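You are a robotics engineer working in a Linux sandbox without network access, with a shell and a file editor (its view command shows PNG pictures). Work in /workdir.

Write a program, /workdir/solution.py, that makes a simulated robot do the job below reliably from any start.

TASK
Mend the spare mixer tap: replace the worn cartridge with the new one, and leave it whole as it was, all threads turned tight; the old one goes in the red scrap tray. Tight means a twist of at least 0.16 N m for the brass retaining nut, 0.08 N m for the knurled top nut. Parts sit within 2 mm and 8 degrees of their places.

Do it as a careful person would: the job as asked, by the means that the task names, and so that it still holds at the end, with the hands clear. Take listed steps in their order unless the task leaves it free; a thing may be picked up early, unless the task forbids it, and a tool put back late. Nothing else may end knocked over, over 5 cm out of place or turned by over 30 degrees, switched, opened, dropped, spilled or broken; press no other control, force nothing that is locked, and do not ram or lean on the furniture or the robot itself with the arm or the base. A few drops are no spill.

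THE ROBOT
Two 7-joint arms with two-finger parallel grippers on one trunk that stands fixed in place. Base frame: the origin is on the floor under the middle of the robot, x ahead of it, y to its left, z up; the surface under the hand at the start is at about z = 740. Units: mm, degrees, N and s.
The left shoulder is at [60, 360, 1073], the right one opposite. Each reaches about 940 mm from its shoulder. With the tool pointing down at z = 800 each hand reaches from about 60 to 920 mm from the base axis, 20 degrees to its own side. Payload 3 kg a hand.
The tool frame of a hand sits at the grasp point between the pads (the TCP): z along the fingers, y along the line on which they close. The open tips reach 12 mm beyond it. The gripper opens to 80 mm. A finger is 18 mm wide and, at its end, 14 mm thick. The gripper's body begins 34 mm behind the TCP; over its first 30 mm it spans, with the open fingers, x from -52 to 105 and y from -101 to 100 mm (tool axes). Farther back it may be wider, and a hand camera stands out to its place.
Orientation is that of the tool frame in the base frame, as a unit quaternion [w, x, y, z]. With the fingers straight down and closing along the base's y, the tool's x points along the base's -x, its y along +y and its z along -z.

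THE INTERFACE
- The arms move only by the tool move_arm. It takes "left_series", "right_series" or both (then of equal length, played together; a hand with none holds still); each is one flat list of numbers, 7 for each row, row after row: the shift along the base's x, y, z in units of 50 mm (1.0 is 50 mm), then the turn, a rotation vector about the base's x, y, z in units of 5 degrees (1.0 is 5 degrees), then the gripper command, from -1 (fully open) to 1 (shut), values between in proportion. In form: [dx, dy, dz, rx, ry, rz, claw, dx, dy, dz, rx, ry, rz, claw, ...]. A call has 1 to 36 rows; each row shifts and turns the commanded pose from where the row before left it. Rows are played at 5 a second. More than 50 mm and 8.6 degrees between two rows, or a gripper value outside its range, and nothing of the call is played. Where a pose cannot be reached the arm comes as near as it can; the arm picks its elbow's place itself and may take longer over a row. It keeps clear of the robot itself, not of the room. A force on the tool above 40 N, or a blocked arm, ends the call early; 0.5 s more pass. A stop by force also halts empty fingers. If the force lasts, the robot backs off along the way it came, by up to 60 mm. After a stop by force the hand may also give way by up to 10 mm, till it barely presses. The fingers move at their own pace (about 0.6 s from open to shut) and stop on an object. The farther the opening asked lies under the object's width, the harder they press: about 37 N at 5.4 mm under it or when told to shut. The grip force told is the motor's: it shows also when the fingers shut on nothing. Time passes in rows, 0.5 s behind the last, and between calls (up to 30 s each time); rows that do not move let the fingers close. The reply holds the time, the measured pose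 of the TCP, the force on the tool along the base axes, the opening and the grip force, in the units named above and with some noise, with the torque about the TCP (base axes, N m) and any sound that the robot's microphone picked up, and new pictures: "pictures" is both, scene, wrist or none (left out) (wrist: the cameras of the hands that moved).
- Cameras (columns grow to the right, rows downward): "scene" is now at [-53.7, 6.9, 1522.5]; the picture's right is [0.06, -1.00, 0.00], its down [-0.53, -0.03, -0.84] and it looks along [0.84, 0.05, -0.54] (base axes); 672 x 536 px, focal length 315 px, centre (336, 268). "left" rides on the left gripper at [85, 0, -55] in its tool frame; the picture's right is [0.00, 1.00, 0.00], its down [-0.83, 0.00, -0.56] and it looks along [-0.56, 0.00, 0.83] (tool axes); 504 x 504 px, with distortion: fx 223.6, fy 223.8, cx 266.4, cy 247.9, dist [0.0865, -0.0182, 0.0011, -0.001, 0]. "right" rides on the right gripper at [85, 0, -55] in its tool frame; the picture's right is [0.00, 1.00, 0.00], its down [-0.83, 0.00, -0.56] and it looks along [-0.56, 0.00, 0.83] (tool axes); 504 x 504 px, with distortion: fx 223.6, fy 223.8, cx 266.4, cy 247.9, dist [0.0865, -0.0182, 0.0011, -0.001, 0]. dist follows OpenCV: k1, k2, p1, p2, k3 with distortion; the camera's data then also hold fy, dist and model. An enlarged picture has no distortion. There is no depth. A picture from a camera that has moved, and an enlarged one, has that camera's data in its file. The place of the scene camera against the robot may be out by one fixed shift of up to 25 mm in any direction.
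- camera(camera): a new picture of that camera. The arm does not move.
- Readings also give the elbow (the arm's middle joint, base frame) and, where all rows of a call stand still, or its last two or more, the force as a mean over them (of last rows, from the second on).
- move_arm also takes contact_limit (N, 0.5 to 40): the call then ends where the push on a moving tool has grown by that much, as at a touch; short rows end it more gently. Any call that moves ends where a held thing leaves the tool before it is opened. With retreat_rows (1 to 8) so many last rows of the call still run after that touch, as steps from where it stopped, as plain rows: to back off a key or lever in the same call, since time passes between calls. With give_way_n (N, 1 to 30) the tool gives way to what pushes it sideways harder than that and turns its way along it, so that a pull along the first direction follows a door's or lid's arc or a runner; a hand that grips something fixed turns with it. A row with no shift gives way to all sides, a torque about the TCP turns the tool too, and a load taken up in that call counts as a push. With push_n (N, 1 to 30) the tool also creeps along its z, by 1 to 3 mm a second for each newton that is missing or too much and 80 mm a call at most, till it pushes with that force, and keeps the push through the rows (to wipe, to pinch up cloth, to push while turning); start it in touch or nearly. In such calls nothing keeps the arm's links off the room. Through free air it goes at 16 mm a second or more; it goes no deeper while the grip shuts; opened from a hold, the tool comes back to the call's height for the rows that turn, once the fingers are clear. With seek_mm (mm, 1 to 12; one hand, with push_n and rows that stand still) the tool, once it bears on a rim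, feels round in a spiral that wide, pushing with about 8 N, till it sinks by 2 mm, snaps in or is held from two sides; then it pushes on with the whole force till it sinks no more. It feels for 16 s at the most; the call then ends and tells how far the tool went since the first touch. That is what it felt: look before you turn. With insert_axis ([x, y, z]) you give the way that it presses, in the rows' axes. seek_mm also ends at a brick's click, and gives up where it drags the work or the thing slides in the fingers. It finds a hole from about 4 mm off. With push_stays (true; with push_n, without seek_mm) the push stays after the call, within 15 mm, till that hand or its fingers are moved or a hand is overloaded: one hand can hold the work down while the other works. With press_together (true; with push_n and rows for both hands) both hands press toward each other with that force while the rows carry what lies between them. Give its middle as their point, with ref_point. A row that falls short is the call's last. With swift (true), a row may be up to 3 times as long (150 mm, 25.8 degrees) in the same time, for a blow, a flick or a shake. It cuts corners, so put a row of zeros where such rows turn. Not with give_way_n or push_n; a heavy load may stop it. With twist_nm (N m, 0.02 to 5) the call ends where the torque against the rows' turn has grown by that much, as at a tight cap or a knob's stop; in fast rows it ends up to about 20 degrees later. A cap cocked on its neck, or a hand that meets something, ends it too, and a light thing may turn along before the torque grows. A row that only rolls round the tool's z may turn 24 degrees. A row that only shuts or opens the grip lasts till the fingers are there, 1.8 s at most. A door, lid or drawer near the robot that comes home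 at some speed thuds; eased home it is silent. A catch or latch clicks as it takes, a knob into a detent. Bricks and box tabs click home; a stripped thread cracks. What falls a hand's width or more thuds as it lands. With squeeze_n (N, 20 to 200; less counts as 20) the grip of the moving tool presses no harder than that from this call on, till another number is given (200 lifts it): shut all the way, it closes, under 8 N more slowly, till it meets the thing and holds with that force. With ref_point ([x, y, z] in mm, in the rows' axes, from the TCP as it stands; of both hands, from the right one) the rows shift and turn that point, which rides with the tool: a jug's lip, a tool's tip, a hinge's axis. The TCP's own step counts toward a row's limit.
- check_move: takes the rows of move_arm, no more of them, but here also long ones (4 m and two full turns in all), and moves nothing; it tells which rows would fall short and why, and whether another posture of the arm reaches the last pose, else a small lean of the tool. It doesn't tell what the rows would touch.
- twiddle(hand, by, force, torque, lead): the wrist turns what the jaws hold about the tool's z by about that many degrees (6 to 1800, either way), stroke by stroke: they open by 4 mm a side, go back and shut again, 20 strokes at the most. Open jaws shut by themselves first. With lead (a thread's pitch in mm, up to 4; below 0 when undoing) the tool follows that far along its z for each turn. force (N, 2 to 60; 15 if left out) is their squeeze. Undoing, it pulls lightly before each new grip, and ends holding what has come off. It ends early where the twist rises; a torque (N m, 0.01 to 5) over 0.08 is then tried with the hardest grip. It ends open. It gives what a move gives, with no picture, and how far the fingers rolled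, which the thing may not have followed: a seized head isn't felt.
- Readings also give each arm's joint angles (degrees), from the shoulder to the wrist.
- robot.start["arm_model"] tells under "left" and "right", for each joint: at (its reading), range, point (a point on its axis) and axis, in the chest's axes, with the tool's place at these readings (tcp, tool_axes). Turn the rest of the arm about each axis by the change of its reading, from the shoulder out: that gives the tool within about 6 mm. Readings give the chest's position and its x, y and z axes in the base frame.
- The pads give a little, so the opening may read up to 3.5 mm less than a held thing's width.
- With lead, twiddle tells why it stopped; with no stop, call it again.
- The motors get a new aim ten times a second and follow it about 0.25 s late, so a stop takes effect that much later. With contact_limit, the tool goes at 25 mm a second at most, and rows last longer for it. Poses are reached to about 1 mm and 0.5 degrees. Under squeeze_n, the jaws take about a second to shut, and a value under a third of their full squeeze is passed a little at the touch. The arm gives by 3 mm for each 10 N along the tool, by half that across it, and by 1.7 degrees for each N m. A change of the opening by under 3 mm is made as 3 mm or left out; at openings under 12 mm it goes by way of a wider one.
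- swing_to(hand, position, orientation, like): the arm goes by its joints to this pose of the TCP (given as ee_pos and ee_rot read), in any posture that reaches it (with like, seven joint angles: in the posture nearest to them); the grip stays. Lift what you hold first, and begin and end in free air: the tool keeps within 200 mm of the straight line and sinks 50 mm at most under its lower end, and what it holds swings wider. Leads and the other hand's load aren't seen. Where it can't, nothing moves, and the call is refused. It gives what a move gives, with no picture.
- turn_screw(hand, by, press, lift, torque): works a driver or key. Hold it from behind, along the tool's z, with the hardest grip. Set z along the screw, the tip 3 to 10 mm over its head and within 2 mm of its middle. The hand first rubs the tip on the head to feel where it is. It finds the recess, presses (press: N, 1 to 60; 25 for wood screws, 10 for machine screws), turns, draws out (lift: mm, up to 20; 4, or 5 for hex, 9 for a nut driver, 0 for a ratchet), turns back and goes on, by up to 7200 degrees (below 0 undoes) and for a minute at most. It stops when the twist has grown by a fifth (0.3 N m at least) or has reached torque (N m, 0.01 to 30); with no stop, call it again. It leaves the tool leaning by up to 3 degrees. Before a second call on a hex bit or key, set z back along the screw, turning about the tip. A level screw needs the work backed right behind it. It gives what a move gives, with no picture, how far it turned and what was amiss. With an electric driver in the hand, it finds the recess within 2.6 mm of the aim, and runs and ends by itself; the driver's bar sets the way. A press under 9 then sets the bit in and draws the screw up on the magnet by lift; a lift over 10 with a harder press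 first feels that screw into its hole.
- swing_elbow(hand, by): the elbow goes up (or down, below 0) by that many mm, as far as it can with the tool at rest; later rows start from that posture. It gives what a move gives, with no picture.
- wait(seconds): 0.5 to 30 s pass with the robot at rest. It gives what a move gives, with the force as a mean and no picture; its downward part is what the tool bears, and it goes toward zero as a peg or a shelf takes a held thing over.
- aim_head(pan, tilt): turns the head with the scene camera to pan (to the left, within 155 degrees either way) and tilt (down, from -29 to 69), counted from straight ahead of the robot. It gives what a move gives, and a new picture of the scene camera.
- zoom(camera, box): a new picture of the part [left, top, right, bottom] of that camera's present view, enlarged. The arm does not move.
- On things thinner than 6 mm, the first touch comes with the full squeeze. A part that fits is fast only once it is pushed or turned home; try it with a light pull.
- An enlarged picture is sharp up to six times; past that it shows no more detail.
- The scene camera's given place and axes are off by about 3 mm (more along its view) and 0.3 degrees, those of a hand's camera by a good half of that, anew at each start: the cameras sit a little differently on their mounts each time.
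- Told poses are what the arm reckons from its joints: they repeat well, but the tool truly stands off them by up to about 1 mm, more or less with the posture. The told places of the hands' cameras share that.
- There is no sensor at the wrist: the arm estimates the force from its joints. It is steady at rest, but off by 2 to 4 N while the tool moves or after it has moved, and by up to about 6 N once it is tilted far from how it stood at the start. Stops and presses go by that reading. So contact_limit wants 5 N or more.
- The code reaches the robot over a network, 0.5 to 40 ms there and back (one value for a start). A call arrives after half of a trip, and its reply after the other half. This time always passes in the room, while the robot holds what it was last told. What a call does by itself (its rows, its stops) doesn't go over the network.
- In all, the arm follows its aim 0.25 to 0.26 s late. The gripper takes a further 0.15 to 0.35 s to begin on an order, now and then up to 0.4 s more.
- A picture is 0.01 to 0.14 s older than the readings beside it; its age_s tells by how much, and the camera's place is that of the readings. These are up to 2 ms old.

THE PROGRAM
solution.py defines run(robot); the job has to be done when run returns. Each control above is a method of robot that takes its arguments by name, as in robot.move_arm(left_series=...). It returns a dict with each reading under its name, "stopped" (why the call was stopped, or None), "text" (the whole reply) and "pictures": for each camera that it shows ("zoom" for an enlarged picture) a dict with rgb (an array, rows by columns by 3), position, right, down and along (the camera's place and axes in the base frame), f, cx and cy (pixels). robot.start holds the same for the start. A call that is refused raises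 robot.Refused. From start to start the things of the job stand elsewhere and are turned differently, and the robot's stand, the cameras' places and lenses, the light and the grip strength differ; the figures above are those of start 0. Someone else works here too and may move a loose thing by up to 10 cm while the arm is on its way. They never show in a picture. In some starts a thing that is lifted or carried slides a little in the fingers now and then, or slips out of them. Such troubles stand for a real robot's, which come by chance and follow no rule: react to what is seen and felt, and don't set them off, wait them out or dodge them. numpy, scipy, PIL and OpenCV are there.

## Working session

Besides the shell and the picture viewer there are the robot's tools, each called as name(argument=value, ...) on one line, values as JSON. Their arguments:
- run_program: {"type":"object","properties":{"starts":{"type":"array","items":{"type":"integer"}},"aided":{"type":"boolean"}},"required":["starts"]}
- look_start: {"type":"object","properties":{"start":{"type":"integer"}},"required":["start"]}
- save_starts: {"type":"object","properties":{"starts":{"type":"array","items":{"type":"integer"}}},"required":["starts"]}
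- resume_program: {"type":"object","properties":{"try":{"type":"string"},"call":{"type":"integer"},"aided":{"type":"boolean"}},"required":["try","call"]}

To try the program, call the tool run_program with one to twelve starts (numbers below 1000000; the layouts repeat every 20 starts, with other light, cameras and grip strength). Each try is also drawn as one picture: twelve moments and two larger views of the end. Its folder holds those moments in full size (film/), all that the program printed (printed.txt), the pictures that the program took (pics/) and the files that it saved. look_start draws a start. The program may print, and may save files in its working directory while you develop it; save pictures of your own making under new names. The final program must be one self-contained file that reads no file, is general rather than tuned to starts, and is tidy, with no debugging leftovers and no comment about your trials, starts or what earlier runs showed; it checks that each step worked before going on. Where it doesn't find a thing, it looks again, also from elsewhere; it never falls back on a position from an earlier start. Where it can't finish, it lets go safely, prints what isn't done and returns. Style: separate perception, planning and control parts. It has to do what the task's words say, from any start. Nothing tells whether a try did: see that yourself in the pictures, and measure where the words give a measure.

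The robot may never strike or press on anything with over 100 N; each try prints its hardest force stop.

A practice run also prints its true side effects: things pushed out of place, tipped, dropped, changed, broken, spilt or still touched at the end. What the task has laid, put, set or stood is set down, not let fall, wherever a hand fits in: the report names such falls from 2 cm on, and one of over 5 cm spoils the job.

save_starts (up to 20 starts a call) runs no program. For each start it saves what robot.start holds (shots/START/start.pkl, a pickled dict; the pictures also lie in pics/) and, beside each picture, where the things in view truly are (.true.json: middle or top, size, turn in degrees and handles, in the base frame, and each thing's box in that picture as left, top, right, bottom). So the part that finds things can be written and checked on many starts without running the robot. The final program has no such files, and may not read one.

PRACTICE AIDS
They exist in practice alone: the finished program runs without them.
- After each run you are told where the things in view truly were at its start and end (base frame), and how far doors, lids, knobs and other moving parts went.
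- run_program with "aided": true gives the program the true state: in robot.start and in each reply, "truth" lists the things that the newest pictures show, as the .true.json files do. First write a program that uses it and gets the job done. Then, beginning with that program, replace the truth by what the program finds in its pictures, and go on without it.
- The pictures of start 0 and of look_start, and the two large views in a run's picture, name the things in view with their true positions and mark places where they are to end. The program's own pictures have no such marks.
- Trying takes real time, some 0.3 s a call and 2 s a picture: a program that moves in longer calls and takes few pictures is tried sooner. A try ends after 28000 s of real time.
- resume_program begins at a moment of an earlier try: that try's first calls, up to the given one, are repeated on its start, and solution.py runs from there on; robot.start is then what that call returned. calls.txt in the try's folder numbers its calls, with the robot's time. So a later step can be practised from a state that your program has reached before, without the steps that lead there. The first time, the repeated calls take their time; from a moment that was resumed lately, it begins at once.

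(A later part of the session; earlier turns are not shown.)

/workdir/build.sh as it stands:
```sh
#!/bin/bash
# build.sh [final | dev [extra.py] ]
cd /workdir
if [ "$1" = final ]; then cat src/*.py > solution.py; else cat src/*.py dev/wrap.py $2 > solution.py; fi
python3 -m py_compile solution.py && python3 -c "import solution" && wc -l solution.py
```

```bash
cd /workdir && grep -n -v '^  [0-9]\|^    #' runs/079_start473/log.txt | head -120; cat dev/wrap.py
```

```text
1:> survey 
12:> note_table 
23:> remove top nut
24:> holding top nut
25:> take_off top nut
31:   = seat top nut [  0.93  -0.33 160.86] yaw -0.1 tilt 0.0 tap [781.88 137.23 749.48] yaw 1.3 tilt 0.0
48:> set_down left 
52:   = held top nut [-1.27  0.02 15.23] [-0.12  0.12 -0.13]
57:> remove lever
58:> holding lever
59:> take_off lever
71:   = seat lever [  0.84  -0.11 147.7 ] yaw -0.4 tilt 4.0 tap [781.98 137.17 749.26] yaw 1.2 tilt 0.0
77:> set_down left 
81:! check_load left the lever slipped out of the fingers
82:> free_hands 
85:> hunt lever
103:   = examined [560.12  16.96 764.26] 0.64 [585.29  13.94 749.34] yaw 1.7 tilt 0.0 0
104:> remove lever
105:> remove dome cover
106:> holding dome cover
107:> take_off dome cover
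113:   = seat dome cover [  0.53  -0.02 128.09] yaw -0.0 tilt 0.0 tap [782.46 137.16 749.13] yaw 1.2 tilt 0.0
119:> set_down left 
123:   = held dome cover [ 0.2   0.02 12.83] [-0.11  0.23  0.  ]
128:> remove brass nut
129:> holding brass nut
130:> take_off brass nut
136:   = seat brass nut [ -0.07  -0.1  123.24] yaw 0.1 tilt 0.0 tap [782.55 137.   749.27] yaw 1.1 tilt 0.0
151:> set_down left 
155:   = held brass nut [ 0.26 -0.02 19.72] [-0.11  0.29 -0.  ]
160:> scrap worn cartridge
161:> holding worn cartridge
162:> find_tray left
166:> holding worn cartridge
167:> take_off worn cartridge
173:   = seat worn cartridge [ 0.03  0.08 86.41] yaw 0.2 tilt 0.0 tap [782.6  137.14 749.49] yaw 1.1 tilt 0.0
179:> set_down left 
184:   = held worn cartridge [-0.36 -0.09 55.  ] [-0.1  -0.45 -0.49]
189:> find_tray right
197:> install new cartridge
198:> holding new cartridge
199:> pick_up new cartridge 
201:   = grip left [784.48 394.69 809.72] yaw -1.9 tilt 0.0 spin, lean [0. 0.] open 44.8
205:   = grip left [784.94 394.22 810.61] yaw -1.0 tilt 0.0 spin, lean [-0.  0.] open 44.8
215:   = held new cartridge [-1.08  0.14 55.49] [ 0.11 -0.21 -0.54]
242:   = put [-0.11 -0.35 -0.94]
250:   = seat new cartridge [-0.   -0.05 87.03] yaw 3.1 tilt 0.0 tap [782.68 137.14 749.78] yaw 1.1 tilt 0.0
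251:> install brass nut
252:> holding brass nut
253:> pick_up brass nut 
254:   = grip left [582.21 148.05 769.38] yaw 1.1 tilt 0.0 spin, lean [0. 0.] open 57.5
258:   = grip left [582.25 148.07 769.24] yaw 1.3 tilt 0.0 spin, lean [0. 0.] open 57.5
268:   = held brass nut [ 0.53  0.   19.3 ] [-0.11  0.21 -0.11]
278:   = put [0.   0.17 4.26]
298:   = seat brass nut [ -0.18  -0.04 122.83] yaw -1.5 tilt 0.0 tap [782.4  137.16 749.64] yaw 1.0 tilt 0.0
299:> install dome cover
300:> holding dome cover
301:> pick_up dome cover 
302:   = grip left [578.75 357.63 762.77] yaw 1.3 tilt 0.0 spin, lean [0. 0.] open 68.0
306:   = grip left [578.8  357.72 762.66] yaw 1.2 tilt 0.0 spin, lean [0. 0.] open 68.0
316:   = held dome cover [-0.16  0.05 13.61] [ 0.12 -0.63 -0.36]
331:   = put [ 0.54  0.1  -0.58]
339:   = seat dome cover [  0.56  -0.05 127.47] yaw -0.3 tilt 0.0 tap [782.34 137.21 749.58] yaw 0.9 tilt 0.0
340:> install lever
341:> holding lever
342:> pick_up lever 
343:   = grip left [585.29  13.94 763.14] yaw 1.7 tilt 0.0 spin, lean [-0.  0.] open 61.5
348:   = grip left [586.29  14.08 763.27] yaw 3.7 tilt 0.0 spin, lean [0. 0.] open 61.5
359:   = held lever [-0.18  0.02 13.28] [ 0.01  0.02 -0.47]
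370:   = put [-0.13  0.1  -0.07]
384:   = seat lever [  0.53   0.13 148.19] yaw 1.2 tilt 5.0 tap [782.14 137.36 749.23] yaw 0.8 tilt 0.0
385:> install top nut
386:> holding top nut
387:> pick_up top nut 
388:   = grip left [579.61 252.67 764.48] yaw 1.0 tilt 0.0 spin, lean [0. 0.] open 42.6
392:   = grip left [579.19 252.71 764.41] yaw 0.9 tilt 0.0 spin, lean [0. 0.] open 42.6
402:   = held top nut [ 0.02  0.1  15.29] [ 0.12 -0.08 -0.01]
412:   = put [ 0.72 -0.08  3.12]
437:   = seat top nut [  0.43  -0.1  161.14] yaw -2.4 tilt 0.0 tap [782.12 137.35 749.37] yaw 0.7 tilt 0.0
438:> recheck lever
451:   = seat lever [  0.16  -0.07 147.17] yaw -0.1 tilt 1.1 tap [782.11 137.36 749.38] yaw 0.7 tilt 0.0
452:> stand_clear 

# ---- development wrapper
import pickle, time, traceback, os
np.set_printoptions(precision=2, suppress=True, linewidth=200)
_LOG=None; _REPLAY=None; _HOOK=None
def L(*a):
    print(*a,file=_LOG); _LOG.flush()
def PS(p): return 'None' if p is None else f'{p.p} yaw {p.yaw:.1f} tilt {min(p.tilt,180-p.tilt):.1f}'
class _Robot:
    def __init__(s,r):
        s.r=r; s.Refused=r.Refused; s.n=0; s.tape=[]; s.old=[]; s.start=r.start
        if _REPLAY:
            d,n=_REPLAY; T=pickle.load(open(f'/workdir/runs/{d}/tape.pkl','rb')); s.start=T[0]; s.old=T[1:n+1]
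        s.tape.append(s.start)
    def __getattr__(s,name):
        def f(**k):
            if s.old:
                nm,kk,r=s.old.pop(0); assert nm==name,(s.n,nm,name)
                if name=='zoom':
                    z=dict(r['pictures']['zoom']); z['rgb']=cv2.imdecode(z['rgb'],1); r=dict(r,pictures={'zoom':z})
            else: r=getattr(s.r,name)(**k)
            s.n+=1
            if name=='zoom':
                z=dict(r['pictures']['zoom']); z['rgb']=cv2.imencode('.png',np.asarray(z['rgb'],np.uint8))[1]; s.tape.append((name,k,dict(r,pictures={'zoom':z})))
                View.count=s.n; View.truth=r.get('truth')
                return r
            s.tape.append((name,k,r))
            if name in('check_move','camera'):
                if 'every row' not in r['text']: L(' ',s.n,name,r['text'][:200])
                return r
            sides=[x for x in('left','right') if x+'_series' in k or k.get('hand')==x] or s.sides; s.sides=sides
            for h in sides:
                q=Pose(r[h+'_ee_pos'],Rotation.from_quat(np.roll(r[h+'_ee_rot'],-1)).as_matrix())
                extra=[l[:110] for l in r['text'].split('\n') if not l.startswith(('left_','right_','clock','chest','head pan','left joints','right joints','stops so'))]
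                L(f'  {s.n} {name[:4]} {h[0]} n{len(k.get(h+"_series",[]))//7}',{a:b for a,b in k.items() if 'series' not in a and a!='seconds'} or '','t',r['clock'],PS(q),'q7',r[h+'_joint angles'][-1],'F',r[h+'_ft_force'],'Tz',r[h+'_torque'][2],'w',r[h+'_width'],'g',r[h+'_grip_force'],extra or '')
            return r
        return f
_vi=View.__init__
def _init(s,*a):
    _vi(s,*a); s.n=View.count
View.__init__=_init
_k=[0]
def _draw(view,shape,pose,text):
    im=view.rgb.copy(); p,t=view.outline(shape,pose)
    if len(p):
        P=pose(p); uv=view.project(P); d,w=view.nearest_edges(uv,view.normals(P,t@pose.R.T),2)
        for (u,v),ww in zip(uv,w): cv2.circle(im,(int(round(u)),int(round(v))),1,(0,255,0) if ww>.3 else (255,0,0),-1)
    cv2.putText(im,text,(4,498),0,.5,(0,255,255),1); _k[0]+=1
    cv2.imwrite(f'o{view.n:03d}_{_k[0]:03d}.jpg',im[...,::-1])
_search=search
def search(views,shape,guesses,*a,**k):
    import sys
    t=time.process_time(); f=_search(views,shape,guesses,*a,**k); who=sys._getframe(1).f_code.co_name+'<'+sys._getframe(2).f_code.co_name
    L(f'    #{views[0].n} {who} score {f.score:.2f}',PS(f.pose),f'({len(guesses)} guesses {time.process_time()-t:.1f}s)')
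    _draw(views[0],shape,f.pose,f'{who} {f.score:.2f}'); return f
def _trace(cls,name):
    fn=getattr(cls,name)
    def g(s,*a,**k):
        tag=name+' '+' '.join(getattr(x,'name',getattr(x,'side',getattr(x,'__name__',''))) for x in a)
        if name not in('check_load','find_tap','inspect','measure','fetch','park','choose_grip','choose_rest','take','examine'): L('>',tag)
        if _HOOK: _HOOK(s,name,a)
        try: r=fn(s,*a,**k)
        except Trouble as e: 
            if not hasattr(e,'told'): e.told=1; L('!',tag,e)
            raise
        if name=='check_load': L('   = held',a[0].load.name,a[0].load_pose.p,rotvec(turn(Y,180)@a[0].load_pose.R))
        if name=='inspect' and a[0] in s.bench.fitted: L('   = seat',a[0].name,PS(s.bench.fitted[a[0]]),'tap',PS(s.bench.tap))
        if name=='choose_grip': L('   = grip',r[0].side,PS(r[1].tool),'spin, lean',np.round(grip_angles(r[1].tool.inverse()@r[1].target)),'open',r[1].opening)
        if name=='examine': L('   = examined',a[1],round(r.score,2),PS(r.pose),round(r.pose.tilt))
        return r
    g.__name__=name; setattr(cls,name,g)
for _n,_f in list(vars(Job).items()):
    if callable(_f) and _n not in('__init__','travel','run','other','attempt','rest','get_ready','can_travel','close_view','look_out','nearest'): _trace(Job,_n)
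_put=put_on
def put_on(arm,goal):
    try: _put(arm,goal)
    finally: L('   = put',arm.pose.p-goal.p)
_run=run
def run(robot):
    global _LOG
    _LOG=open('log.txt','w'); r=_Robot(robot)
    try: _run(r)
    except Exception: e=traceback.format_exc(); L(e); print(e[-300:])
    finally: pickle.dump(r.tape,open('tape.pkl','wb'))
```

```bash
cd /workdir && ./build.sh final && cp solution.py tmp/final_080.py && python3 -c "import ast;ast.parse(open('solution.py').read())" && sed -n 236,250p runs/079_start455/log.txt | cut -c1-260; python3 -m pyflakes solution.py 2>&1 | head
```

```text
1995 solution.py
  193 move l n1 {'contact_limit': 20} t 337.3 [795.1  58.2 894.3] yaw -0.5 tilt 0.2 q7 20.2 F [1.4, -1.5, 14.7] Tz 0.07 w 25.0 g 34.0 
  194 move l n1 {'contact_limit': 20} t 338.1 [795.6  58.3 892.3] yaw -0.5 tilt 0.2 q7 20.2 F [0.6, -1.3, 14.5] Tz 0.06 w 25.0 g 33.6 
  195 move l n1 {'contact_limit': 20} t 338.8 [795.1  58.4 890. ] yaw -0.5 tilt 0.3 q7 20.2 F [-0.2, -2.4, 16.7] Tz 0.06 w 25.0 g 34.3 
  196 move l n1 {'contact_limit': 20} t 339.6 [795.3  58.4 886.6] yaw -0.3 tilt 0.4 q7 20.2 F [3.1, -0.5, 14.8] Tz 0.01 w 25.0 g 34.0 
  197 move l n1 {'contact_limit': 20} t 340.3 [795.6  57.9 884.8] yaw -0.3 tilt 0.1 q7 20.3 F [-0.5, 0.6, 15.9] Tz 0.05 w 25.0 g 34.1 
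  198 move l n1 {'contact_limit': 20} t 341.1 [795.3  58.  883.5] yaw -0.3 tilt 0.3 q7 20.2 F [2.2, -0.8, 15.8] Tz 0.08 w 25.0 g 34.5 
  199 move l n1 {'contact_limit': 20} t 341.8 [795.3  58.  883.5] yaw -0.3 tilt 0.3 q7 20.2 F [1.3, -0.3, 19.6] Tz 0.07 w 25.0 g 34.0 
  200 move l n1 {'contact_limit': 20} t 342.6 [795.4  57.7 883.3] yaw -0.3 tilt 0.4 q7 20.2 F [0.6, -0.2, 22.1] Tz 0.07 w 25.0 g 34.1 
  201 move l n30 {'contact_limit': 20} t 349.1 [794.9  58.  882.1] yaw -0.9 tilt 0.5 q7 19.8 F [-1.1, 1.6, 14.9] Tz -0.25 w 24.8 g 34.3 
  202 move l n1 {'contact_limit': 20} t 349.9 [794.9  58.  882.1] yaw -0.9 tilt 0.5 q7 19.8 F [-0.7, 0.5, 18.8] Tz -0.26 w 24.8 g 34.2 
  203 move l n1 {'contact_limit': 20} t 350.8 [794.6  58.1 882.1] yaw -0.6 tilt 0.2 q7 20.1 F [-2.9, 0.8, 3.0] Tz 0.05 w 24.8 g 34.0 ['stopped in row 1 (left hand): the force on the tool passed its limit at 40 N (the readings are from after the ']
  204 move l n1 {'contact_limit': 40} t 351.5 [794.6  58.1 882.1] yaw -0.6 tilt 0.2 q7 20.1 F [-2.5, 0.6, 3.1] Tz 0.07 w 24.8 g 34.2 
   = put [-1.2   0.33 -1.14]
  205 move l n6  t 353.2 [795.6  58.2 882.1] yaw -0.6 tilt 0.2 q7 20.1 F [0.6, 0.2, 0.9] Tz 0.04 w 27.8 g 0.0 
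  206 move l n5  t 355.2 [796.6  57.8 945.4] yaw -0.1 tilt 0.2 q7 20.8 F [0.7, -0.4, 1.5] Tz -0.08 w 43.8 g 0.0 
python3.13: No module named pyflakes
```

run_program(starts=[466,467,468,469,470,471,472,474,475,476,477,478])

```text
start 466: the program ran to its end; ended at 586 s after 350 calls; force stops 0; side effects: none; picture: runs/080_start466/film.png
truly, at the start (base frame, mm): spare mixer tap middle [741.0, 75.0, 800.0], turned -90.0 degrees; new cartridge middle [754.0, 346.0, 782.0], turned -84.0 degrees; tap lever middle [720.0, 75.0, 893.0], turned -90.0 degrees; dome cover middle [753.0, 75.0, 873.0], turned -90.0 degrees; knurled top nut middle [753.0, 75.0, 904.0], turned -90.0 degrees; red scrap tray top [778.0, -212.0, 740.0], turned -95.0 degrees; scrap tray middle [778.0, -212.0, 749.0], turned -95.0 degrees
truly, at the end (base frame, mm): spare mixer tap middle [742.0, 75.0, 800.0], turned -90.0 degrees; new cartridge middle [753.0, 76.0, 864.0], turned -87.0 degrees; tap lever middle [721.0, 76.0, 894.0], turned -91.0 degrees; dome cover middle [753.0, 75.0, 873.0], turned -90.0 degrees; knurled top nut middle [753.0, 75.0, 904.0], turned -92.0 degrees; worn cartridge middle [785.0, -185.0, 781.0], turned -124.0 degrees; red scrap tray top [778.0, -212.0, 740.0], turned -95.0 degrees
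The tap is mended, and the worn cartridge is in the scrap tray.

start 467: the program ran to its end; ended at 584 s after 350 calls; force stops 0; side effects: none; picture: runs/080_start467/film.png
truly, at the start (base frame, mm): spare mixer tap middle [673.0, 99.0, 800.0], turned -91.0 degrees; new cartridge middle [692.0, 387.0, 782.0], turned -87.0 degrees; tap lever middle [652.0, 100.0, 893.0], turned -91.0 degrees; dome cover middle [684.0, 99.0, 873.0], turned -91.0 degrees; knurled top nut middle [684.0, 99.0, 903.0], turned -91.0 degrees; red scrap tray top [699.0, -193.0, 740.0], turned -95.0 degrees; scrap tray middle [699.0, -193.0, 748.0], turned -95.0 degrees; spares tray middle [692.0, 387.0, 745.0], turned -87.0 degrees
truly, at the end (base frame, mm): spare mixer tap middle [673.0, 99.0, 800.0], turned -91.0 degrees; new cartridge middle [684.0, 99.0, 863.0], turned -89.0 degrees; tap lever middle [652.0, 98.0, 893.0], turned -90.0 degrees; dome cover middle [684.0, 99.0, 873.0], turned -91.0 degrees; knurled top nut middle [684.0, 99.0, 903.0], turned -92.0 degrees; worn cartridge middle [677.0, -149.0, 780.0], turned -129.0 degrees; red scrap tray top [699.0, -193.0, 740.0], turned -95.0 degrees; spares tray middle [692.0, 387.0, 745.0], turned -87.0 degrees
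The tap is mended, and the worn cartridge is in the scrap tray.

start 468: the program ran to its end; ended at 574 s after 346 calls; force stops 0; side effects: none; picture: runs/080_start468/film.png
truly, at the start (base frame, mm): spare mixer tap middle [687.0, 71.0, 800.0], turned -92.0 degrees; new cartridge middle [711.0, 341.0, 782.0], turned -88.0 degrees; tap lever middle [666.0, 72.0, 893.0], turned -92.0 degrees; dome cover middle [698.0, 70.0, 873.0], turned -92.0 degrees; knurled top nut middle [698.0, 70.0, 904.0], turned -92.0 degrees; red scrap tray top [703.0, -237.0, 740.0], turned -105.0 degrees; scrap tray middle [703.0, -237.0, 748.0], turned -105.0 degrees
truly, at the end (base frame, mm): spare mixer tap middle [687.0, 71.0, 800.0], turned -93.0 degrees; new cartridge middle [698.0, 70.0, 863.0], turned -90.0 degrees; tap lever middle [666.0, 71.0, 894.0], turned -93.0 degrees; dome cover middle [698.0, 70.0, 873.0], turned -105.0 degrees; knurled top nut middle [698.0, 70.0, 904.0], turned -96.0 degrees; worn cartridge middle [708.0, -208.0, 780.0], turned -131.0 degrees; red scrap tray top [703.0, -237.0, 740.0], turned -105.0 degrees
The tap is mended, and the worn cartridge is in the scrap tray.

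start 469: the program ran to its end; ended at 598 s after 356 calls; force stops 0; side effects: none; picture: runs/080_start469/film.png
truly, at the start (base frame, mm): spare mixer tap middle [691.0, 305.0, 807.0], turned -85.0 degrees; new cartridge middle [682.0, 577.0, 789.0], turned -76.0 degrees; tap lever middle [670.0, 303.0, 901.0], turned -85.0 degrees; dome cover middle [703.0, 306.0, 881.0], turned -85.0 degrees; knurled top nut middle [703.0, 306.0, 911.0], turned -85.0 degrees; red scrap tray top [749.0, 7.0, 747.0], turned -92.0 degrees; scrap tray middle [749.0, 7.0, 756.0], turned -92.0 degrees
truly, at the end (base frame, mm): spare mixer tap middle [691.0, 305.0, 807.0], turned -85.0 degrees; new cartridge middle [702.0, 305.0, 870.0], turned -82.0 degrees; tap lever middle [670.0, 302.0, 901.0], turned -84.0 degrees; dome cover middle [702.0, 306.0, 881.0], turned -88.0 degrees; knurled top nut middle [702.0, 306.0, 911.0], turned -86.0 degrees; worn cartridge middle [728.0, 46.0, 789.0], turned -85.0 degrees; red scrap tray top [749.0, 7.0, 747.0], turned -92.0 degrees
The tap is mended, and the worn cartridge is in the scrap tray.

start 470: the program ran to its end; ended at 622 s after 368 calls; force stops 0; side effects: none; picture: runs/080_start470/film.png
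truly, at the start (base frame, mm): spare mixer tap middle [799.0, 100.0, 806.0], turned -92.0 degrees; new cartridge middle [830.0, 364.0, 788.0], turned -89.0 degrees; tap lever middle [778.0, 101.0, 899.0], turned -92.0 degrees; dome cover middle [811.0, 99.0, 879.0], turned -92.0 degrees; knurled top nut middle [811.0, 99.0, 910.0], turned -92.0 degrees; red scrap tray top [830.0, -199.0, 746.0], turned -84.0 degrees
truly, at the end (base frame, mm): spare mixer tap middle [800.0, 100.0, 806.0], turned -92.0 degrees; new cartridge middle [811.0, 99.0, 869.0], turned -89.0 degrees; tap lever middle [778.0, 100.0, 900.0], turned -92.0 degrees; dome cover middle [811.0, 99.0, 879.0], turned -92.0 degrees; knurled top nut middle [811.0, 99.0, 910.0], turned -93.0 degrees; worn cartridge middle [810.0, -239.0, 787.0], turned -94.0 degrees; red scrap tray top [830.0, -199.0, 746.0], turned -84.0 degrees
The tap is mended, and the worn cartridge is in the scrap tray.

start 471: the program ran to its end; ended at 583 s after 348 calls; force stops 0; side effects: none; picture: runs/080_start471/film.png
truly, at the start (base frame, mm): spare mixer tap middle [743.0, 168.0, 804.0], turned -91.0 degrees; new cartridge middle [760.0, 427.0, 786.0], turned -94.0 degrees; tap lever middle [722.0, 169.0, 897.0], turned -91.0 degrees; dome cover middle [755.0, 168.0, 877.0], turned -91.0 degrees; knurled top nut middle [755.0, 168.0, 908.0], turned -91.0 degrees; red scrap tray top [739.0, -130.0, 744.0], turned -90.0 degrees; scrap tray middle [739.0, -130.0, 753.0], turned -90.0 degrees; spares tray middle [760.0, 427.0, 749.0], turned -94.0 degrees
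truly, at the end (base frame, mm): spare mixer tap middle [744.0, 169.0, 804.0], turned -91.0 degrees; new cartridge middle [755.0, 168.0, 867.0], turned -88.0 degrees; tap lever middle [722.0, 169.0, 897.0], turned -91.0 degrees; dome cover middle [755.0, 168.0, 877.0], turned -91.0 degrees; knurled top nut middle [755.0, 168.0, 908.0], turned -90.0 degrees; worn cartridge middle [709.0, -91.0, 785.0], turned -91.0 degrees; red scrap tray top [739.0, -130.0, 744.0], turned -90.0 degrees
The tap is mended, and the worn cartridge is in the scrap tray.

start 472: the program ran to its end; ended at 622 s after 382 calls; force stops 1, the hardest at 40 N; side effects: none; picture: runs/080_start472/film.png
truly, at the start (base frame, mm): spare mixer tap middle [682.0, 153.0, 812.0], turned -91.0 degrees; new cartridge middle [693.0, 429.0, 794.0], turned -87.0 degrees; tap lever middle [661.0, 153.0, 905.0], turned -91.0 degrees; dome cover middle [694.0, 153.0, 885.0], turned -91.0 degrees; knurled top nut middle [694.0, 153.0, 916.0], turned -91.0 degrees; red scrap tray top [715.0, -147.0, 752.0], turned -91.0 degrees; spares tray middle [693.0, 429.0, 757.0], turned -87.0 degrees; scrap tray middle [715.0, -147.0, 760.0], turned -91.0 degrees
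truly, at the end (base frame, mm): spare mixer tap middle [683.0, 153.0, 812.0], turned -90.0 degrees; new cartridge middle [694.0, 153.0, 875.0], turned -88.0 degrees; tap lever middle [661.0, 153.0, 905.0], turned -89.0 degrees; dome cover middle [694.0, 153.0, 885.0], turned -90.0 degrees; knurled top nut middle [694.0, 153.0, 916.0], turned -91.0 degrees; worn cartridge middle [693.0, -109.0, 793.0], turned -91.0 degrees; red scrap tray top [715.0, -147.0, 752.0], turned -91.0 degrees; spares tray middle [693.0, 430.0, 757.0], turned -87.0 degrees
Setback: the brass nut slipped out of the fingers
The tap is mended, and the worn cartridge is in the scrap tray.

start 474: the program ran to its end; ended at 590 s after 356 calls; force stops 0; side effects: none; picture: runs/080_start474/film.png
truly, at the start (base frame, mm): spare mixer tap middle [720.0, -12.0, 798.0], turned -96.0 degrees; new cartridge middle [765.0, 277.0, 780.0], turned -106.0 degrees; tap lever middle [699.0, -9.0, 892.0], turned -96.0 degrees; dome cover middle [731.0, -13.0, 872.0], turned -96.0 degrees; knurled top nut middle [731.0, -13.0, 902.0], turned -96.0 degrees; red scrap tray top [700.0, -306.0, 738.0], turned -86.0 degrees; spares tray middle [765.0, 277.0, 743.0], turned -106.0 degrees; scrap tray middle [700.0, -306.0, 747.0], turned -86.0 degrees
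truly, at the end (base frame, mm): spare mixer tap middle [720.0, -12.0, 798.0], turned -96.0 degrees; new cartridge middle [731.0, -13.0, 862.0], turned -93.0 degrees; tap lever middle [699.0, -10.0, 892.0], turned -95.0 degrees; dome cover middle [731.0, -13.0, 872.0], turned -96.0 degrees; knurled top nut middle [731.0, -13.0, 902.0], turned -93.0 degrees; worn cartridge middle [696.0, -288.0, 779.0], turned -135.0 degrees; red scrap tray top [700.0, -306.0, 738.0], turned -86.0 degrees
The tap is mended, and the worn cartridge is in the scrap tray.

start 475: the program ran to its end; ended at 580 s after 349 calls; force stops 0; side effects: none; picture: runs/080_start475/film.png
truly, at the start (base frame, mm): spare mixer tap middle [784.0, 58.0, 798.0], turned -92.0 degrees; new cartridge middle [804.0, 321.0, 780.0], turned -91.0 degrees; tap lever middle [763.0, 59.0, 891.0], turned -92.0 degrees; dome cover middle [795.0, 58.0, 871.0], turned -92.0 degrees; knurled top nut middle [795.0, 58.0, 902.0], turned -92.0 degrees; red scrap tray top [769.0, -252.0, 738.0], turned -76.0 degrees; scrap tray middle [769.0, -252.0, 747.0], turned -76.0 degrees
truly, at the end (base frame, mm): spare mixer tap middle [784.0, 58.0, 798.0], turned -92.0 degrees; new cartridge middle [795.0, 58.0, 861.0], turned -88.0 degrees; tap lever middle [763.0, 57.0, 891.0], turned -90.0 degrees; dome cover middle [795.0, 58.0, 871.0], turned -91.0 degrees; knurled top nut middle [795.0, 58.0, 902.0], turned -87.0 degrees; worn cartridge middle [765.0, -246.0, 779.0], turned -130.0 degrees; red scrap tray top [769.0, -252.0, 738.0], turned -76.0 degrees
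The tap is mended, and the worn cartridge is in the scrap tray.

start 476: the program ran to its end; ended at 589 s after 346 calls; force stops 0; side effects: none; picture: runs/080_start476/film.png
truly, at the start (base frame, mm): spare mixer tap middle [735.0, 154.0, 810.0], turned -85.0 degrees; new cartridge middle [712.0, 403.0, 792.0], turned -85.0 degrees; tap lever middle [714.0, 152.0, 904.0], turned -85.0 degrees; dome cover middle [746.0, 155.0, 883.0], turned -85.0 degrees; knurled top nut middle [746.0, 155.0, 914.0], turned -85.0 degrees; red scrap tray top [815.0, -105.0, 750.0], turned -86.0 degrees; scrap tray middle [815.0, -105.0, 759.0], turned -86.0 degrees; spares tray middle [712.0, 403.0, 755.0], turned -85.0 degrees
truly, at the end (base frame, mm): spare mixer tap middle [735.0, 154.0, 810.0], turned -85.0 degrees; new cartridge middle [746.0, 155.0, 873.0], turned -81.0 degrees; tap lever middle [714.0, 151.0, 904.0], turned -84.0 degrees; dome cover middle [746.0, 155.0, 883.0], turned -85.0 degrees; knurled top nut middle [746.0, 155.0, 914.0], turned -86.0 degrees; worn cartridge middle [805.0, -77.0, 791.0], turned -120.0 degrees; red scrap tray top [815.0, -105.0, 750.0], turned -86.0 degrees; spares tray middle [712.0, 403.0, 755.0], turned -85.0 degrees
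The tap is mended, and the worn cartridge is in the scrap tray.

start 477: the program ran to its end; ended at 2307 s after 614 calls; force stops 0; side effects: bt new on the floor; picture: runs/080_start477/film.png
truly, at the start (base frame, mm): spare mixer tap middle [672.0, 114.0, 804.0], turned -87.0 degrees; new cartridge middle [664.0, 396.0, 786.0], turned -86.0 degrees; tap lever middle [651.0, 113.0, 898.0], turned -87.0 degrees; dome cover middle [684.0, 114.0, 878.0], turned -87.0 degrees; knurled top nut middle [684.0, 114.0, 908.0], turned -87.0 degrees; red scrap tray top [682.0, -201.0, 744.0], turned -83.0 degrees; scrap tray middle [682.0, -201.0, 753.0], turned -83.0 degrees
truly, at the end (base frame, mm): spare mixer tap middle [670.0, 93.0, 804.0], turned -77.0 degrees; new cartridge middle [-813.0, -494.0, 18.0], turned 148.0 degrees; tap lever middle [458.0, -1.0, 752.0], turned -87.0 degrees; brass retaining nut middle [481.0, 122.0, 749.0], turned -82.0 degrees; dome cover middle [474.0, 331.0, 749.0], turned -87.0 degrees; knurled top nut middle [477.0, 226.0, 747.0], turned -86.0 degrees; worn cartridge middle [654.0, -166.0, 786.0], turned -87.0 degrees; red scrap tray top [682.0, -201.0, 744.0], turned -83.0 degrees; spares tray middle [643.0, 600.0, 749.0], turned -91.0 degrees
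Setback: the new cartridge slipped out of the fingers
Setback: the new cartridge is nowhere to be seen
Setback: the new cartridge is not where it was
Setback: the new cartridge is nowhere to be seen
Setback: the new cartridge is nowhere to be seen
Setback: the new cartridge is nowhere to be seen
Setback: the new cartridge is nowhere to be seen
Not done: install the new cartridge, install the brass nut, install the dome cover, install the lever, install the top nut, recheck the lever.

start 478: the program ran to its end; ended at 584 s after 346 calls; force stops 0; side effects: none; picture: runs/080_start478/film.png
truly, at the start (base frame, mm): spare mixer tap middle [750.0, 169.0, 802.0], turned -91.0 degrees; new cartridge middle [773.0, 438.0, 784.0], turned -93.0 degrees; tap lever middle [729.0, 169.0, 895.0], turned -91.0 degrees; dome cover middle [762.0, 169.0, 875.0], turned -91.0 degrees; knurled top nut middle [762.0, 169.0, 905.0], turned -91.0 degrees; red scrap tray top [775.0, -125.0, 742.0], turned -93.0 degrees
truly, at the end (base frame, mm): spare mixer tap middle [750.0, 169.0, 802.0], turned -92.0 degrees; new cartridge middle [762.0, 169.0, 865.0], turned -88.0 degrees; tap lever middle [729.0, 168.0, 895.0], turned -90.0 degrees; dome cover middle [762.0, 169.0, 875.0], turned -91.0 degrees; knurled top nut middle [762.0, 169.0, 905.0], turned -86.0 degrees; worn cartridge middle [752.0, -85.0, 782.0], turned -122.0 degrees; red scrap tray top [775.0, -125.0, 742.0], turned -93.0 degrees
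The tap is mended, and the worn cartridge is in the scrap tray.
```

View /workdir/runs/080_start477/film.png

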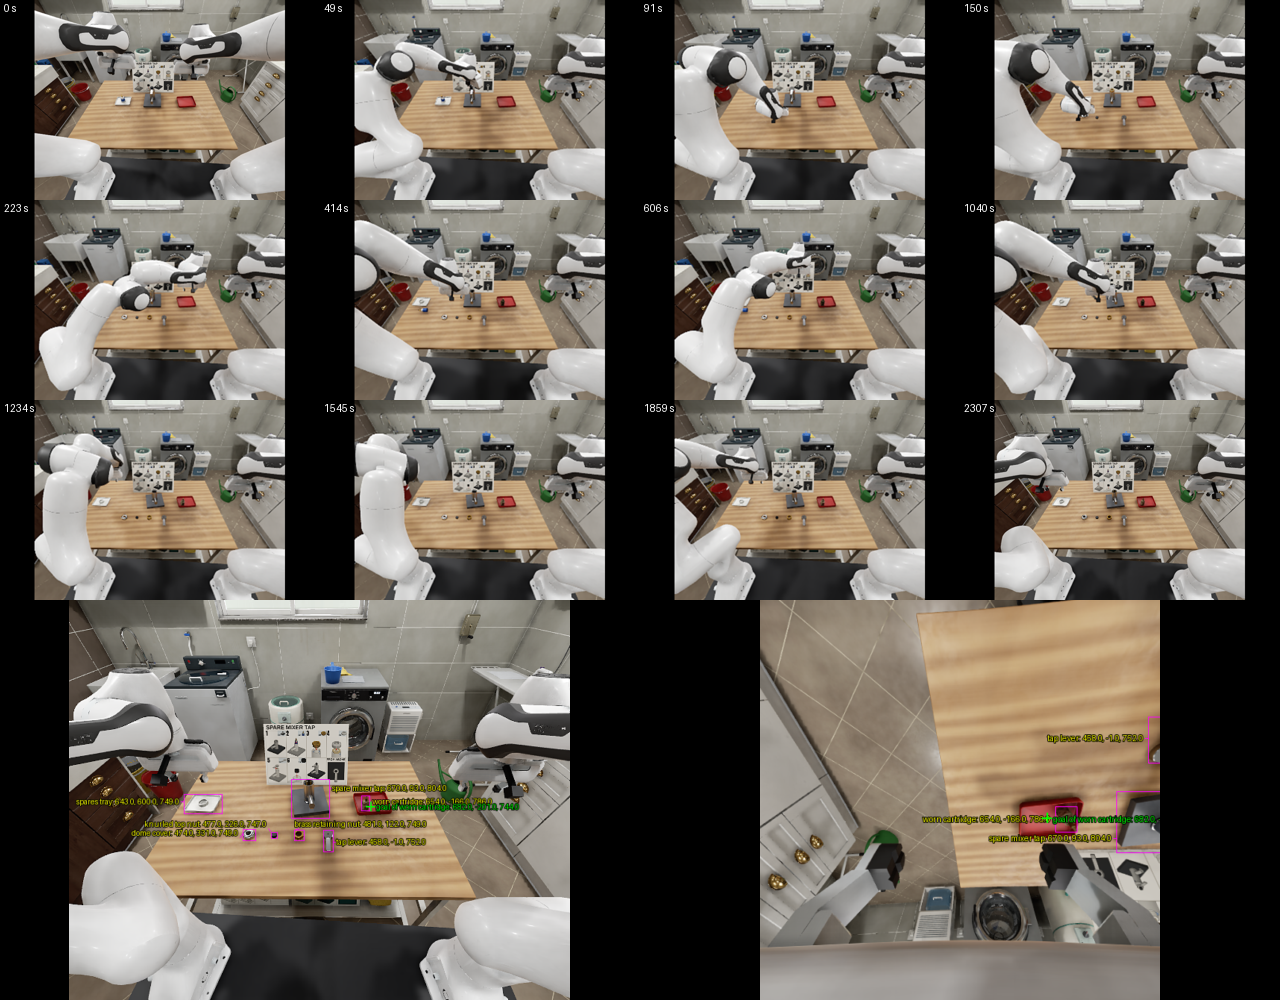

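```bash
cd /workdir; ls runs/080_start477 runs/080_start477/film; ls runs/080_start477/pics | wc -l; sed -n 135,215p runs/080_start477/calls.txt | cut -c1-220
```

```text
runs/080_start477:
calls.txt
film
film.png
pics
printed.txt
solution.py

runs/080_start477/film:
00_0s.png
01_49s.png
02_91s.png
03_150s.png
04_223s.png
05_414s.png
06_606s.png
07_1040s.png
08_1234s.png
09_1545s.png
10_1859s.png
11_2307s.png
340
135 244.3 s zoom
136 244.4 s check_move
137 246.1 s move_arm
138 247.8 s move_arm
139 249.5 s move_arm
140 251.2 s move_arm
141 255.0 s move_arm
142 257.9 s move_arm
143 258.9 s wait
144 258.9 s zoom
145 258.9 s zoom
146 259.3 s zoom
147 262.5 s move_arm
148 262.5 s check_move
149 265.2 s move_arm
150 266.2 s wait
151 266.3 s zoom
152 266.6 s check_move
153 268.0 s move_arm
154 269.0 s wait
155 271.9 s move_arm
156 273.2 s move_arm
157 276.3 s move_arm
158 279.1 s move_arm
159 280.2 s move_arm
160 282.0 s move_arm
161 285.5 s move_arm
162 286.5 s wait
163 286.6 s zoom
164 287.9 s move_arm
165 288.9 s wait
166 288.9 s zoom
167 290.4 s move_arm
168 293.3 s move_arm
169 294.3 s wait
170 294.3 s zoom
171 295.5 s move_arm
172 296.5 s wait
173 296.5 s zoom
174 298.7 s move_arm
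175 301.4 s move_arm
176 302.4 s wait
177 302.4 s zoom
178 304.3 s move_arm
179 305.3 s wait
180 305.4 s zoom
181 337.5 s move_arm
182 339.8 s move_arm
183 340.8 s wait
184 340.8 s zoom
185 342.0 s move_arm
186 343.0 s wait
187 343.0 s zoom
188 375.7 s move_arm
189 378.0 s move_arm
190 379.0 s wait
191 379.0 s zoom
192 380.3 s move_arm
193 381.3 s wait
194 381.3 s zoom
195 413.8 s move_arm
196 414.8 s wait
197 414.9 s zoom
198 416.8 s move_arm
199 417.8 s wait
200 417.8 s zoom
201 449.7 s move_arm
202 450.7 s wait
203 450.8 s zoom
204 452.0 s move_arm
205 453.1 s wait
206 453.1 s zoom
207 484.8 s move_arm
208 485.8 s wait
209 485.8 s zoom
210 487.7 s move_arm
211 488.7 s wait
212 488.7 s zoom
213 514.4 s move_arm
214 515.4 s wait
215 515.4 s zoom
```

```bash
cd /workdir && ls runs/080_start477/pics | grep png | sed -n 28,70p | tr '\n' ' '; cat mont.py; cat runs/080_start477/pics/$(ls runs/080_start477/pics | grep json | sed -n 36p)
```

```text
149_zoom.png 150_zoom.png 153_zoom.png 154_zoom.png 164_zoom.png 174_zoom.png 175_zoom.png 176_zoom.png 181_zoom.png 195_zoom.png 198_zoom.png 202_zoom.png 205_zoom.png 210_zoom.png 213_zoom.png 218_zoom.png 221_zoom.png 226_zoom.png 229_zoom.png 233_zoom.png 236_zoom.png 240_zoom.png 243_zoom.png 247_zoom.png 250_zoom.png 254_zoom.png 257_zoom.png 261_zoom.png 264_zoom.png 267_zoom.png 271_zoom.png 277_zoom.png 280_zoom.png 284_zoom.png 287_zoom.png 291_zoom.png 294_zoom.png 298_zoom.png 301_zoom.png 305_zoom.png 315_zoom.png 316_zoom.png 326_zoom.png import sys
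from PIL import Image, ImageDraw
def mont(files, out, cols=3, w=None, labels=True):
    ims=[Image.open(f).convert('RGB') if isinstance(f,str) else Image.fromarray(f) for f in files]
    if w: ims=[i.resize((w,int(i.height*w/i.width)),Image.LANCZOS) for i in ims]
    W=max(i.width for i in ims);H=max(i.height for i in ims)
    rows=(len(ims)+cols-1)//cols
    M=Image.new('RGB',(W*cols,H*rows))
    for k,i in enumerate(ims):
        M.paste(i,((k%cols)*W,(k//cols)*H))
        if labels and isinstance(files[k],str): ImageDraw.Draw(M).text(((k%cols)*W+3,(k//cols)*H+3),'/'.join(files[k].split('/')[-3:]),fill=(255,255,0))
    M.save(out)
if __name__=='__main__':
    mont(sys.argv[4:],sys.argv[1],int(sys.argv[2]),int(sys.argv[3]) or None)
{"position": [579.3, 391.7, 914.0], "right": [-0.0646, 0.9979, 0.0007], "down": [0.8227, 0.0528, 0.566], "along": [0.5648, 0.0372, -0.8244], "f": 686.6, "cx": 252.9, "cy": 260.8, "age_s": 0.088}
```

```bash
cd /workdir && P=runs/080_start477/pics; python3 mont.py tmp/m.png 4 400 $P/{181,195,198,202,205,210,213,218,221,226,229,233}_zoom.png
```

```text
(no output)
```

View /workdir/tmp/m.png

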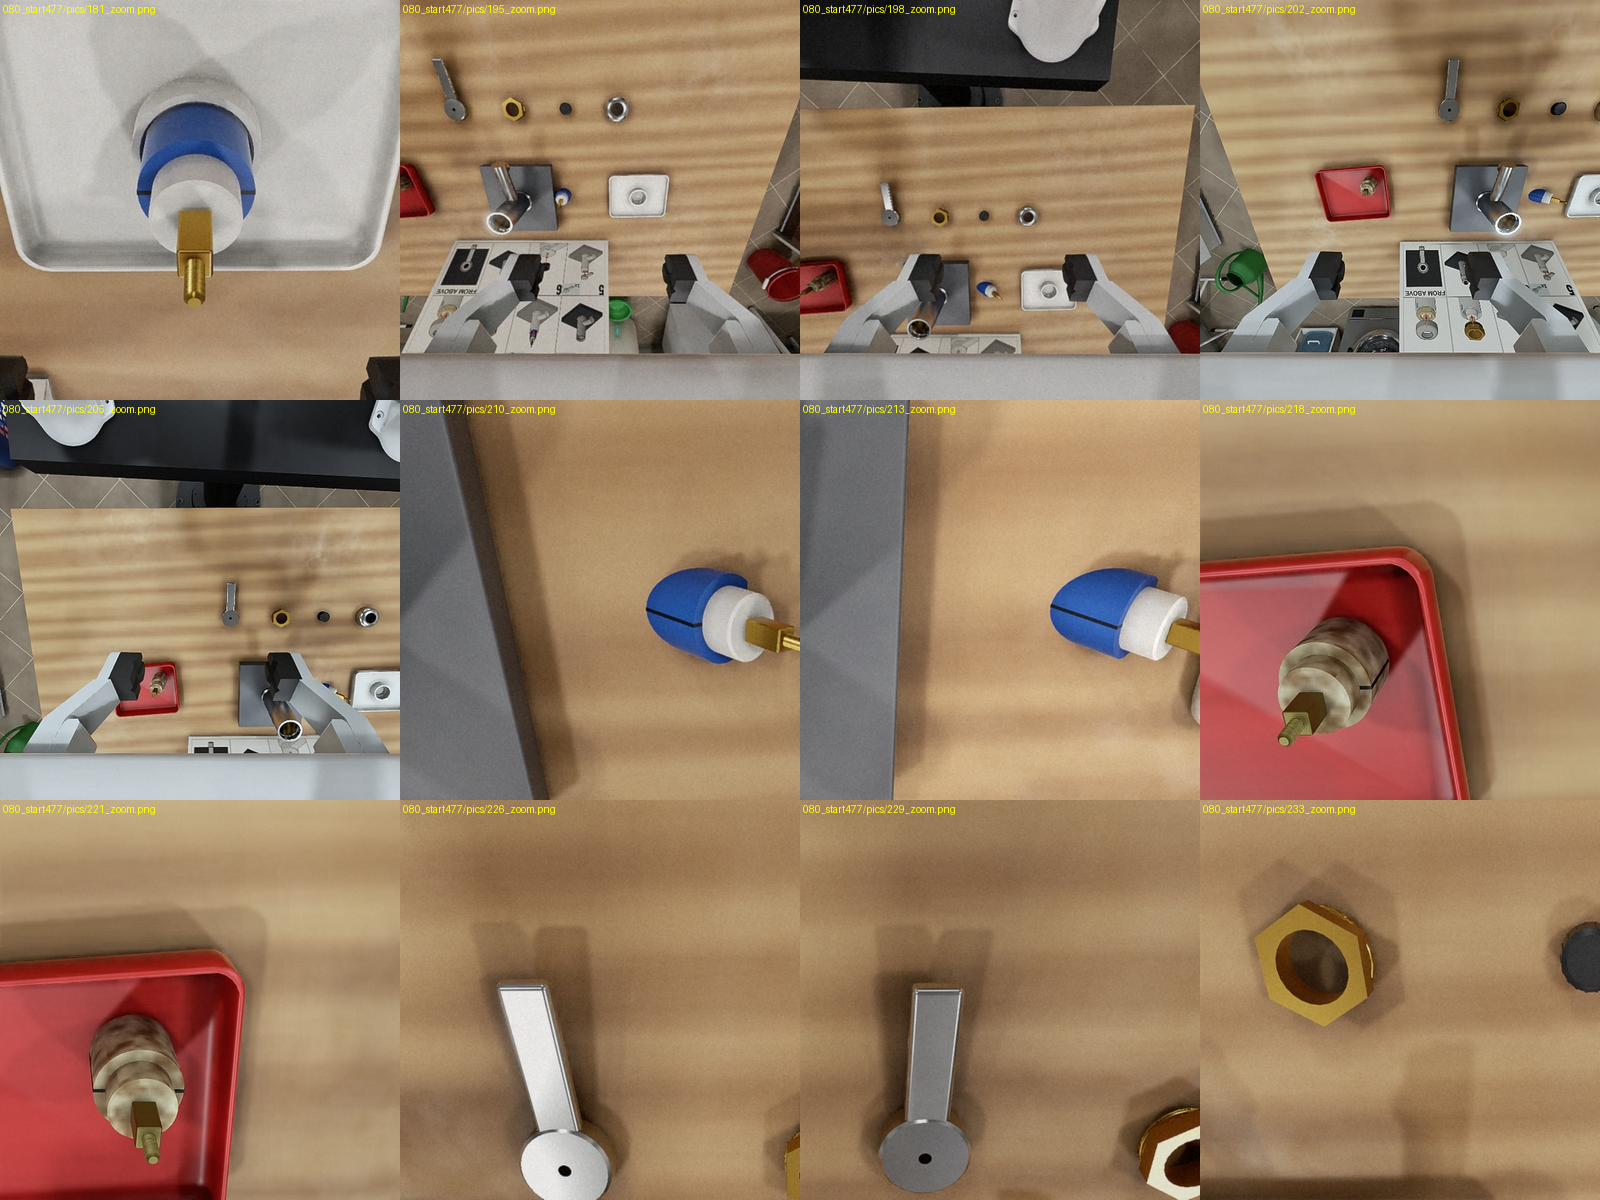

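```bash
cd /workdir && P=runs/080_start477/pics; ls $P | grep png | sed -n 66,90p | tr '\n' ' '; python3 mont.py tmp/m.png 5 320 $(ls $P/*.png | sed -n 55,79p); sed -n 255,330p runs/080_start477/calls.txt | tr '\n' ';'
```

```text
301_zoom.png 305_zoom.png 315_zoom.png 316_zoom.png 326_zoom.png 331_zoom.png 334_zoom.png 338_zoom.png 341_zoom.png 345_zoom.png 348_zoom.png 352_zoom.png 355_zoom.png 358_zoom.png 361_zoom.png 365_zoom.png 368_zoom.png 371_zoom.png 374_zoom.png 378_zoom.png 381_zoom.png 384_zoom.png 387_zoom.png 391_zoom.png 394_zoom.png 255 663.6 s zoom;256 664.8 s move_arm;257 665.8 s wait;258 665.8 s zoom;259 671.6 s check_move;260 674.9 s move_arm;261 675.9 s wait;262 676.0 s zoom;263 676.3 s check_move;264 677.6 s move_arm;265 678.6 s wait;266 681.2 s move_arm;267 682.3 s move_arm;268 683.6 s move_arm;269 683.6 s check_move;270 690.5 s move_arm;271 691.6 s wait;272 691.6 s zoom;273 691.7 s zoom;274 692.0 s check_move;275 693.5 s move_arm;276 695.9 s move_arm;277 697.6 s move_arm;278 699.1 s move_arm;279 699.4 s check_move;280 703.7 s move_arm;281 704.7 s wait;282 704.8 s zoom;283 707.1 s move_arm;284 708.2 s move_arm;285 710.8 s move_arm;286 711.8 s wait;287 711.8 s zoom;288 713.0 s move_arm;289 714.0 s wait;290 714.0 s zoom;291 715.4 s move_arm;292 718.1 s move_arm;293 719.1 s wait;294 719.1 s zoom;295 721.0 s move_arm;296 722.1 s wait;297 722.1 s zoom;298 724.2 s move_arm;299 725.9 s move_arm;300 726.9 s wait;301 726.9 s zoom;302 728.1 s move_arm;303 729.1 s wait;304 729.1 s zoom;305 760.6 s move_arm;306 761.6 s wait;307 761.6 s zoom;308 763.5 s move_arm;309 764.5 s wait;310 764.6 s zoom;311 797.1 s move_arm;312 798.1 s wait;313 798.1 s zoom;314 799.4 s move_arm;315 800.4 s wait;316 800.4 s zoom;317 832.1 s move_arm;318 833.1 s wait;319 833.1 s zoom;320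 834.3 s move_arm;321 835.3 s wait;322 835.3 s zoom;323 867.0 s move_arm;324 868.0 s wait;325 868.0 s zoom;326 869.9 s move_arm;327 870.9 s wait;328 870.9 s zoom;329 902.8 s move_arm;330 903.9 s wait;
```

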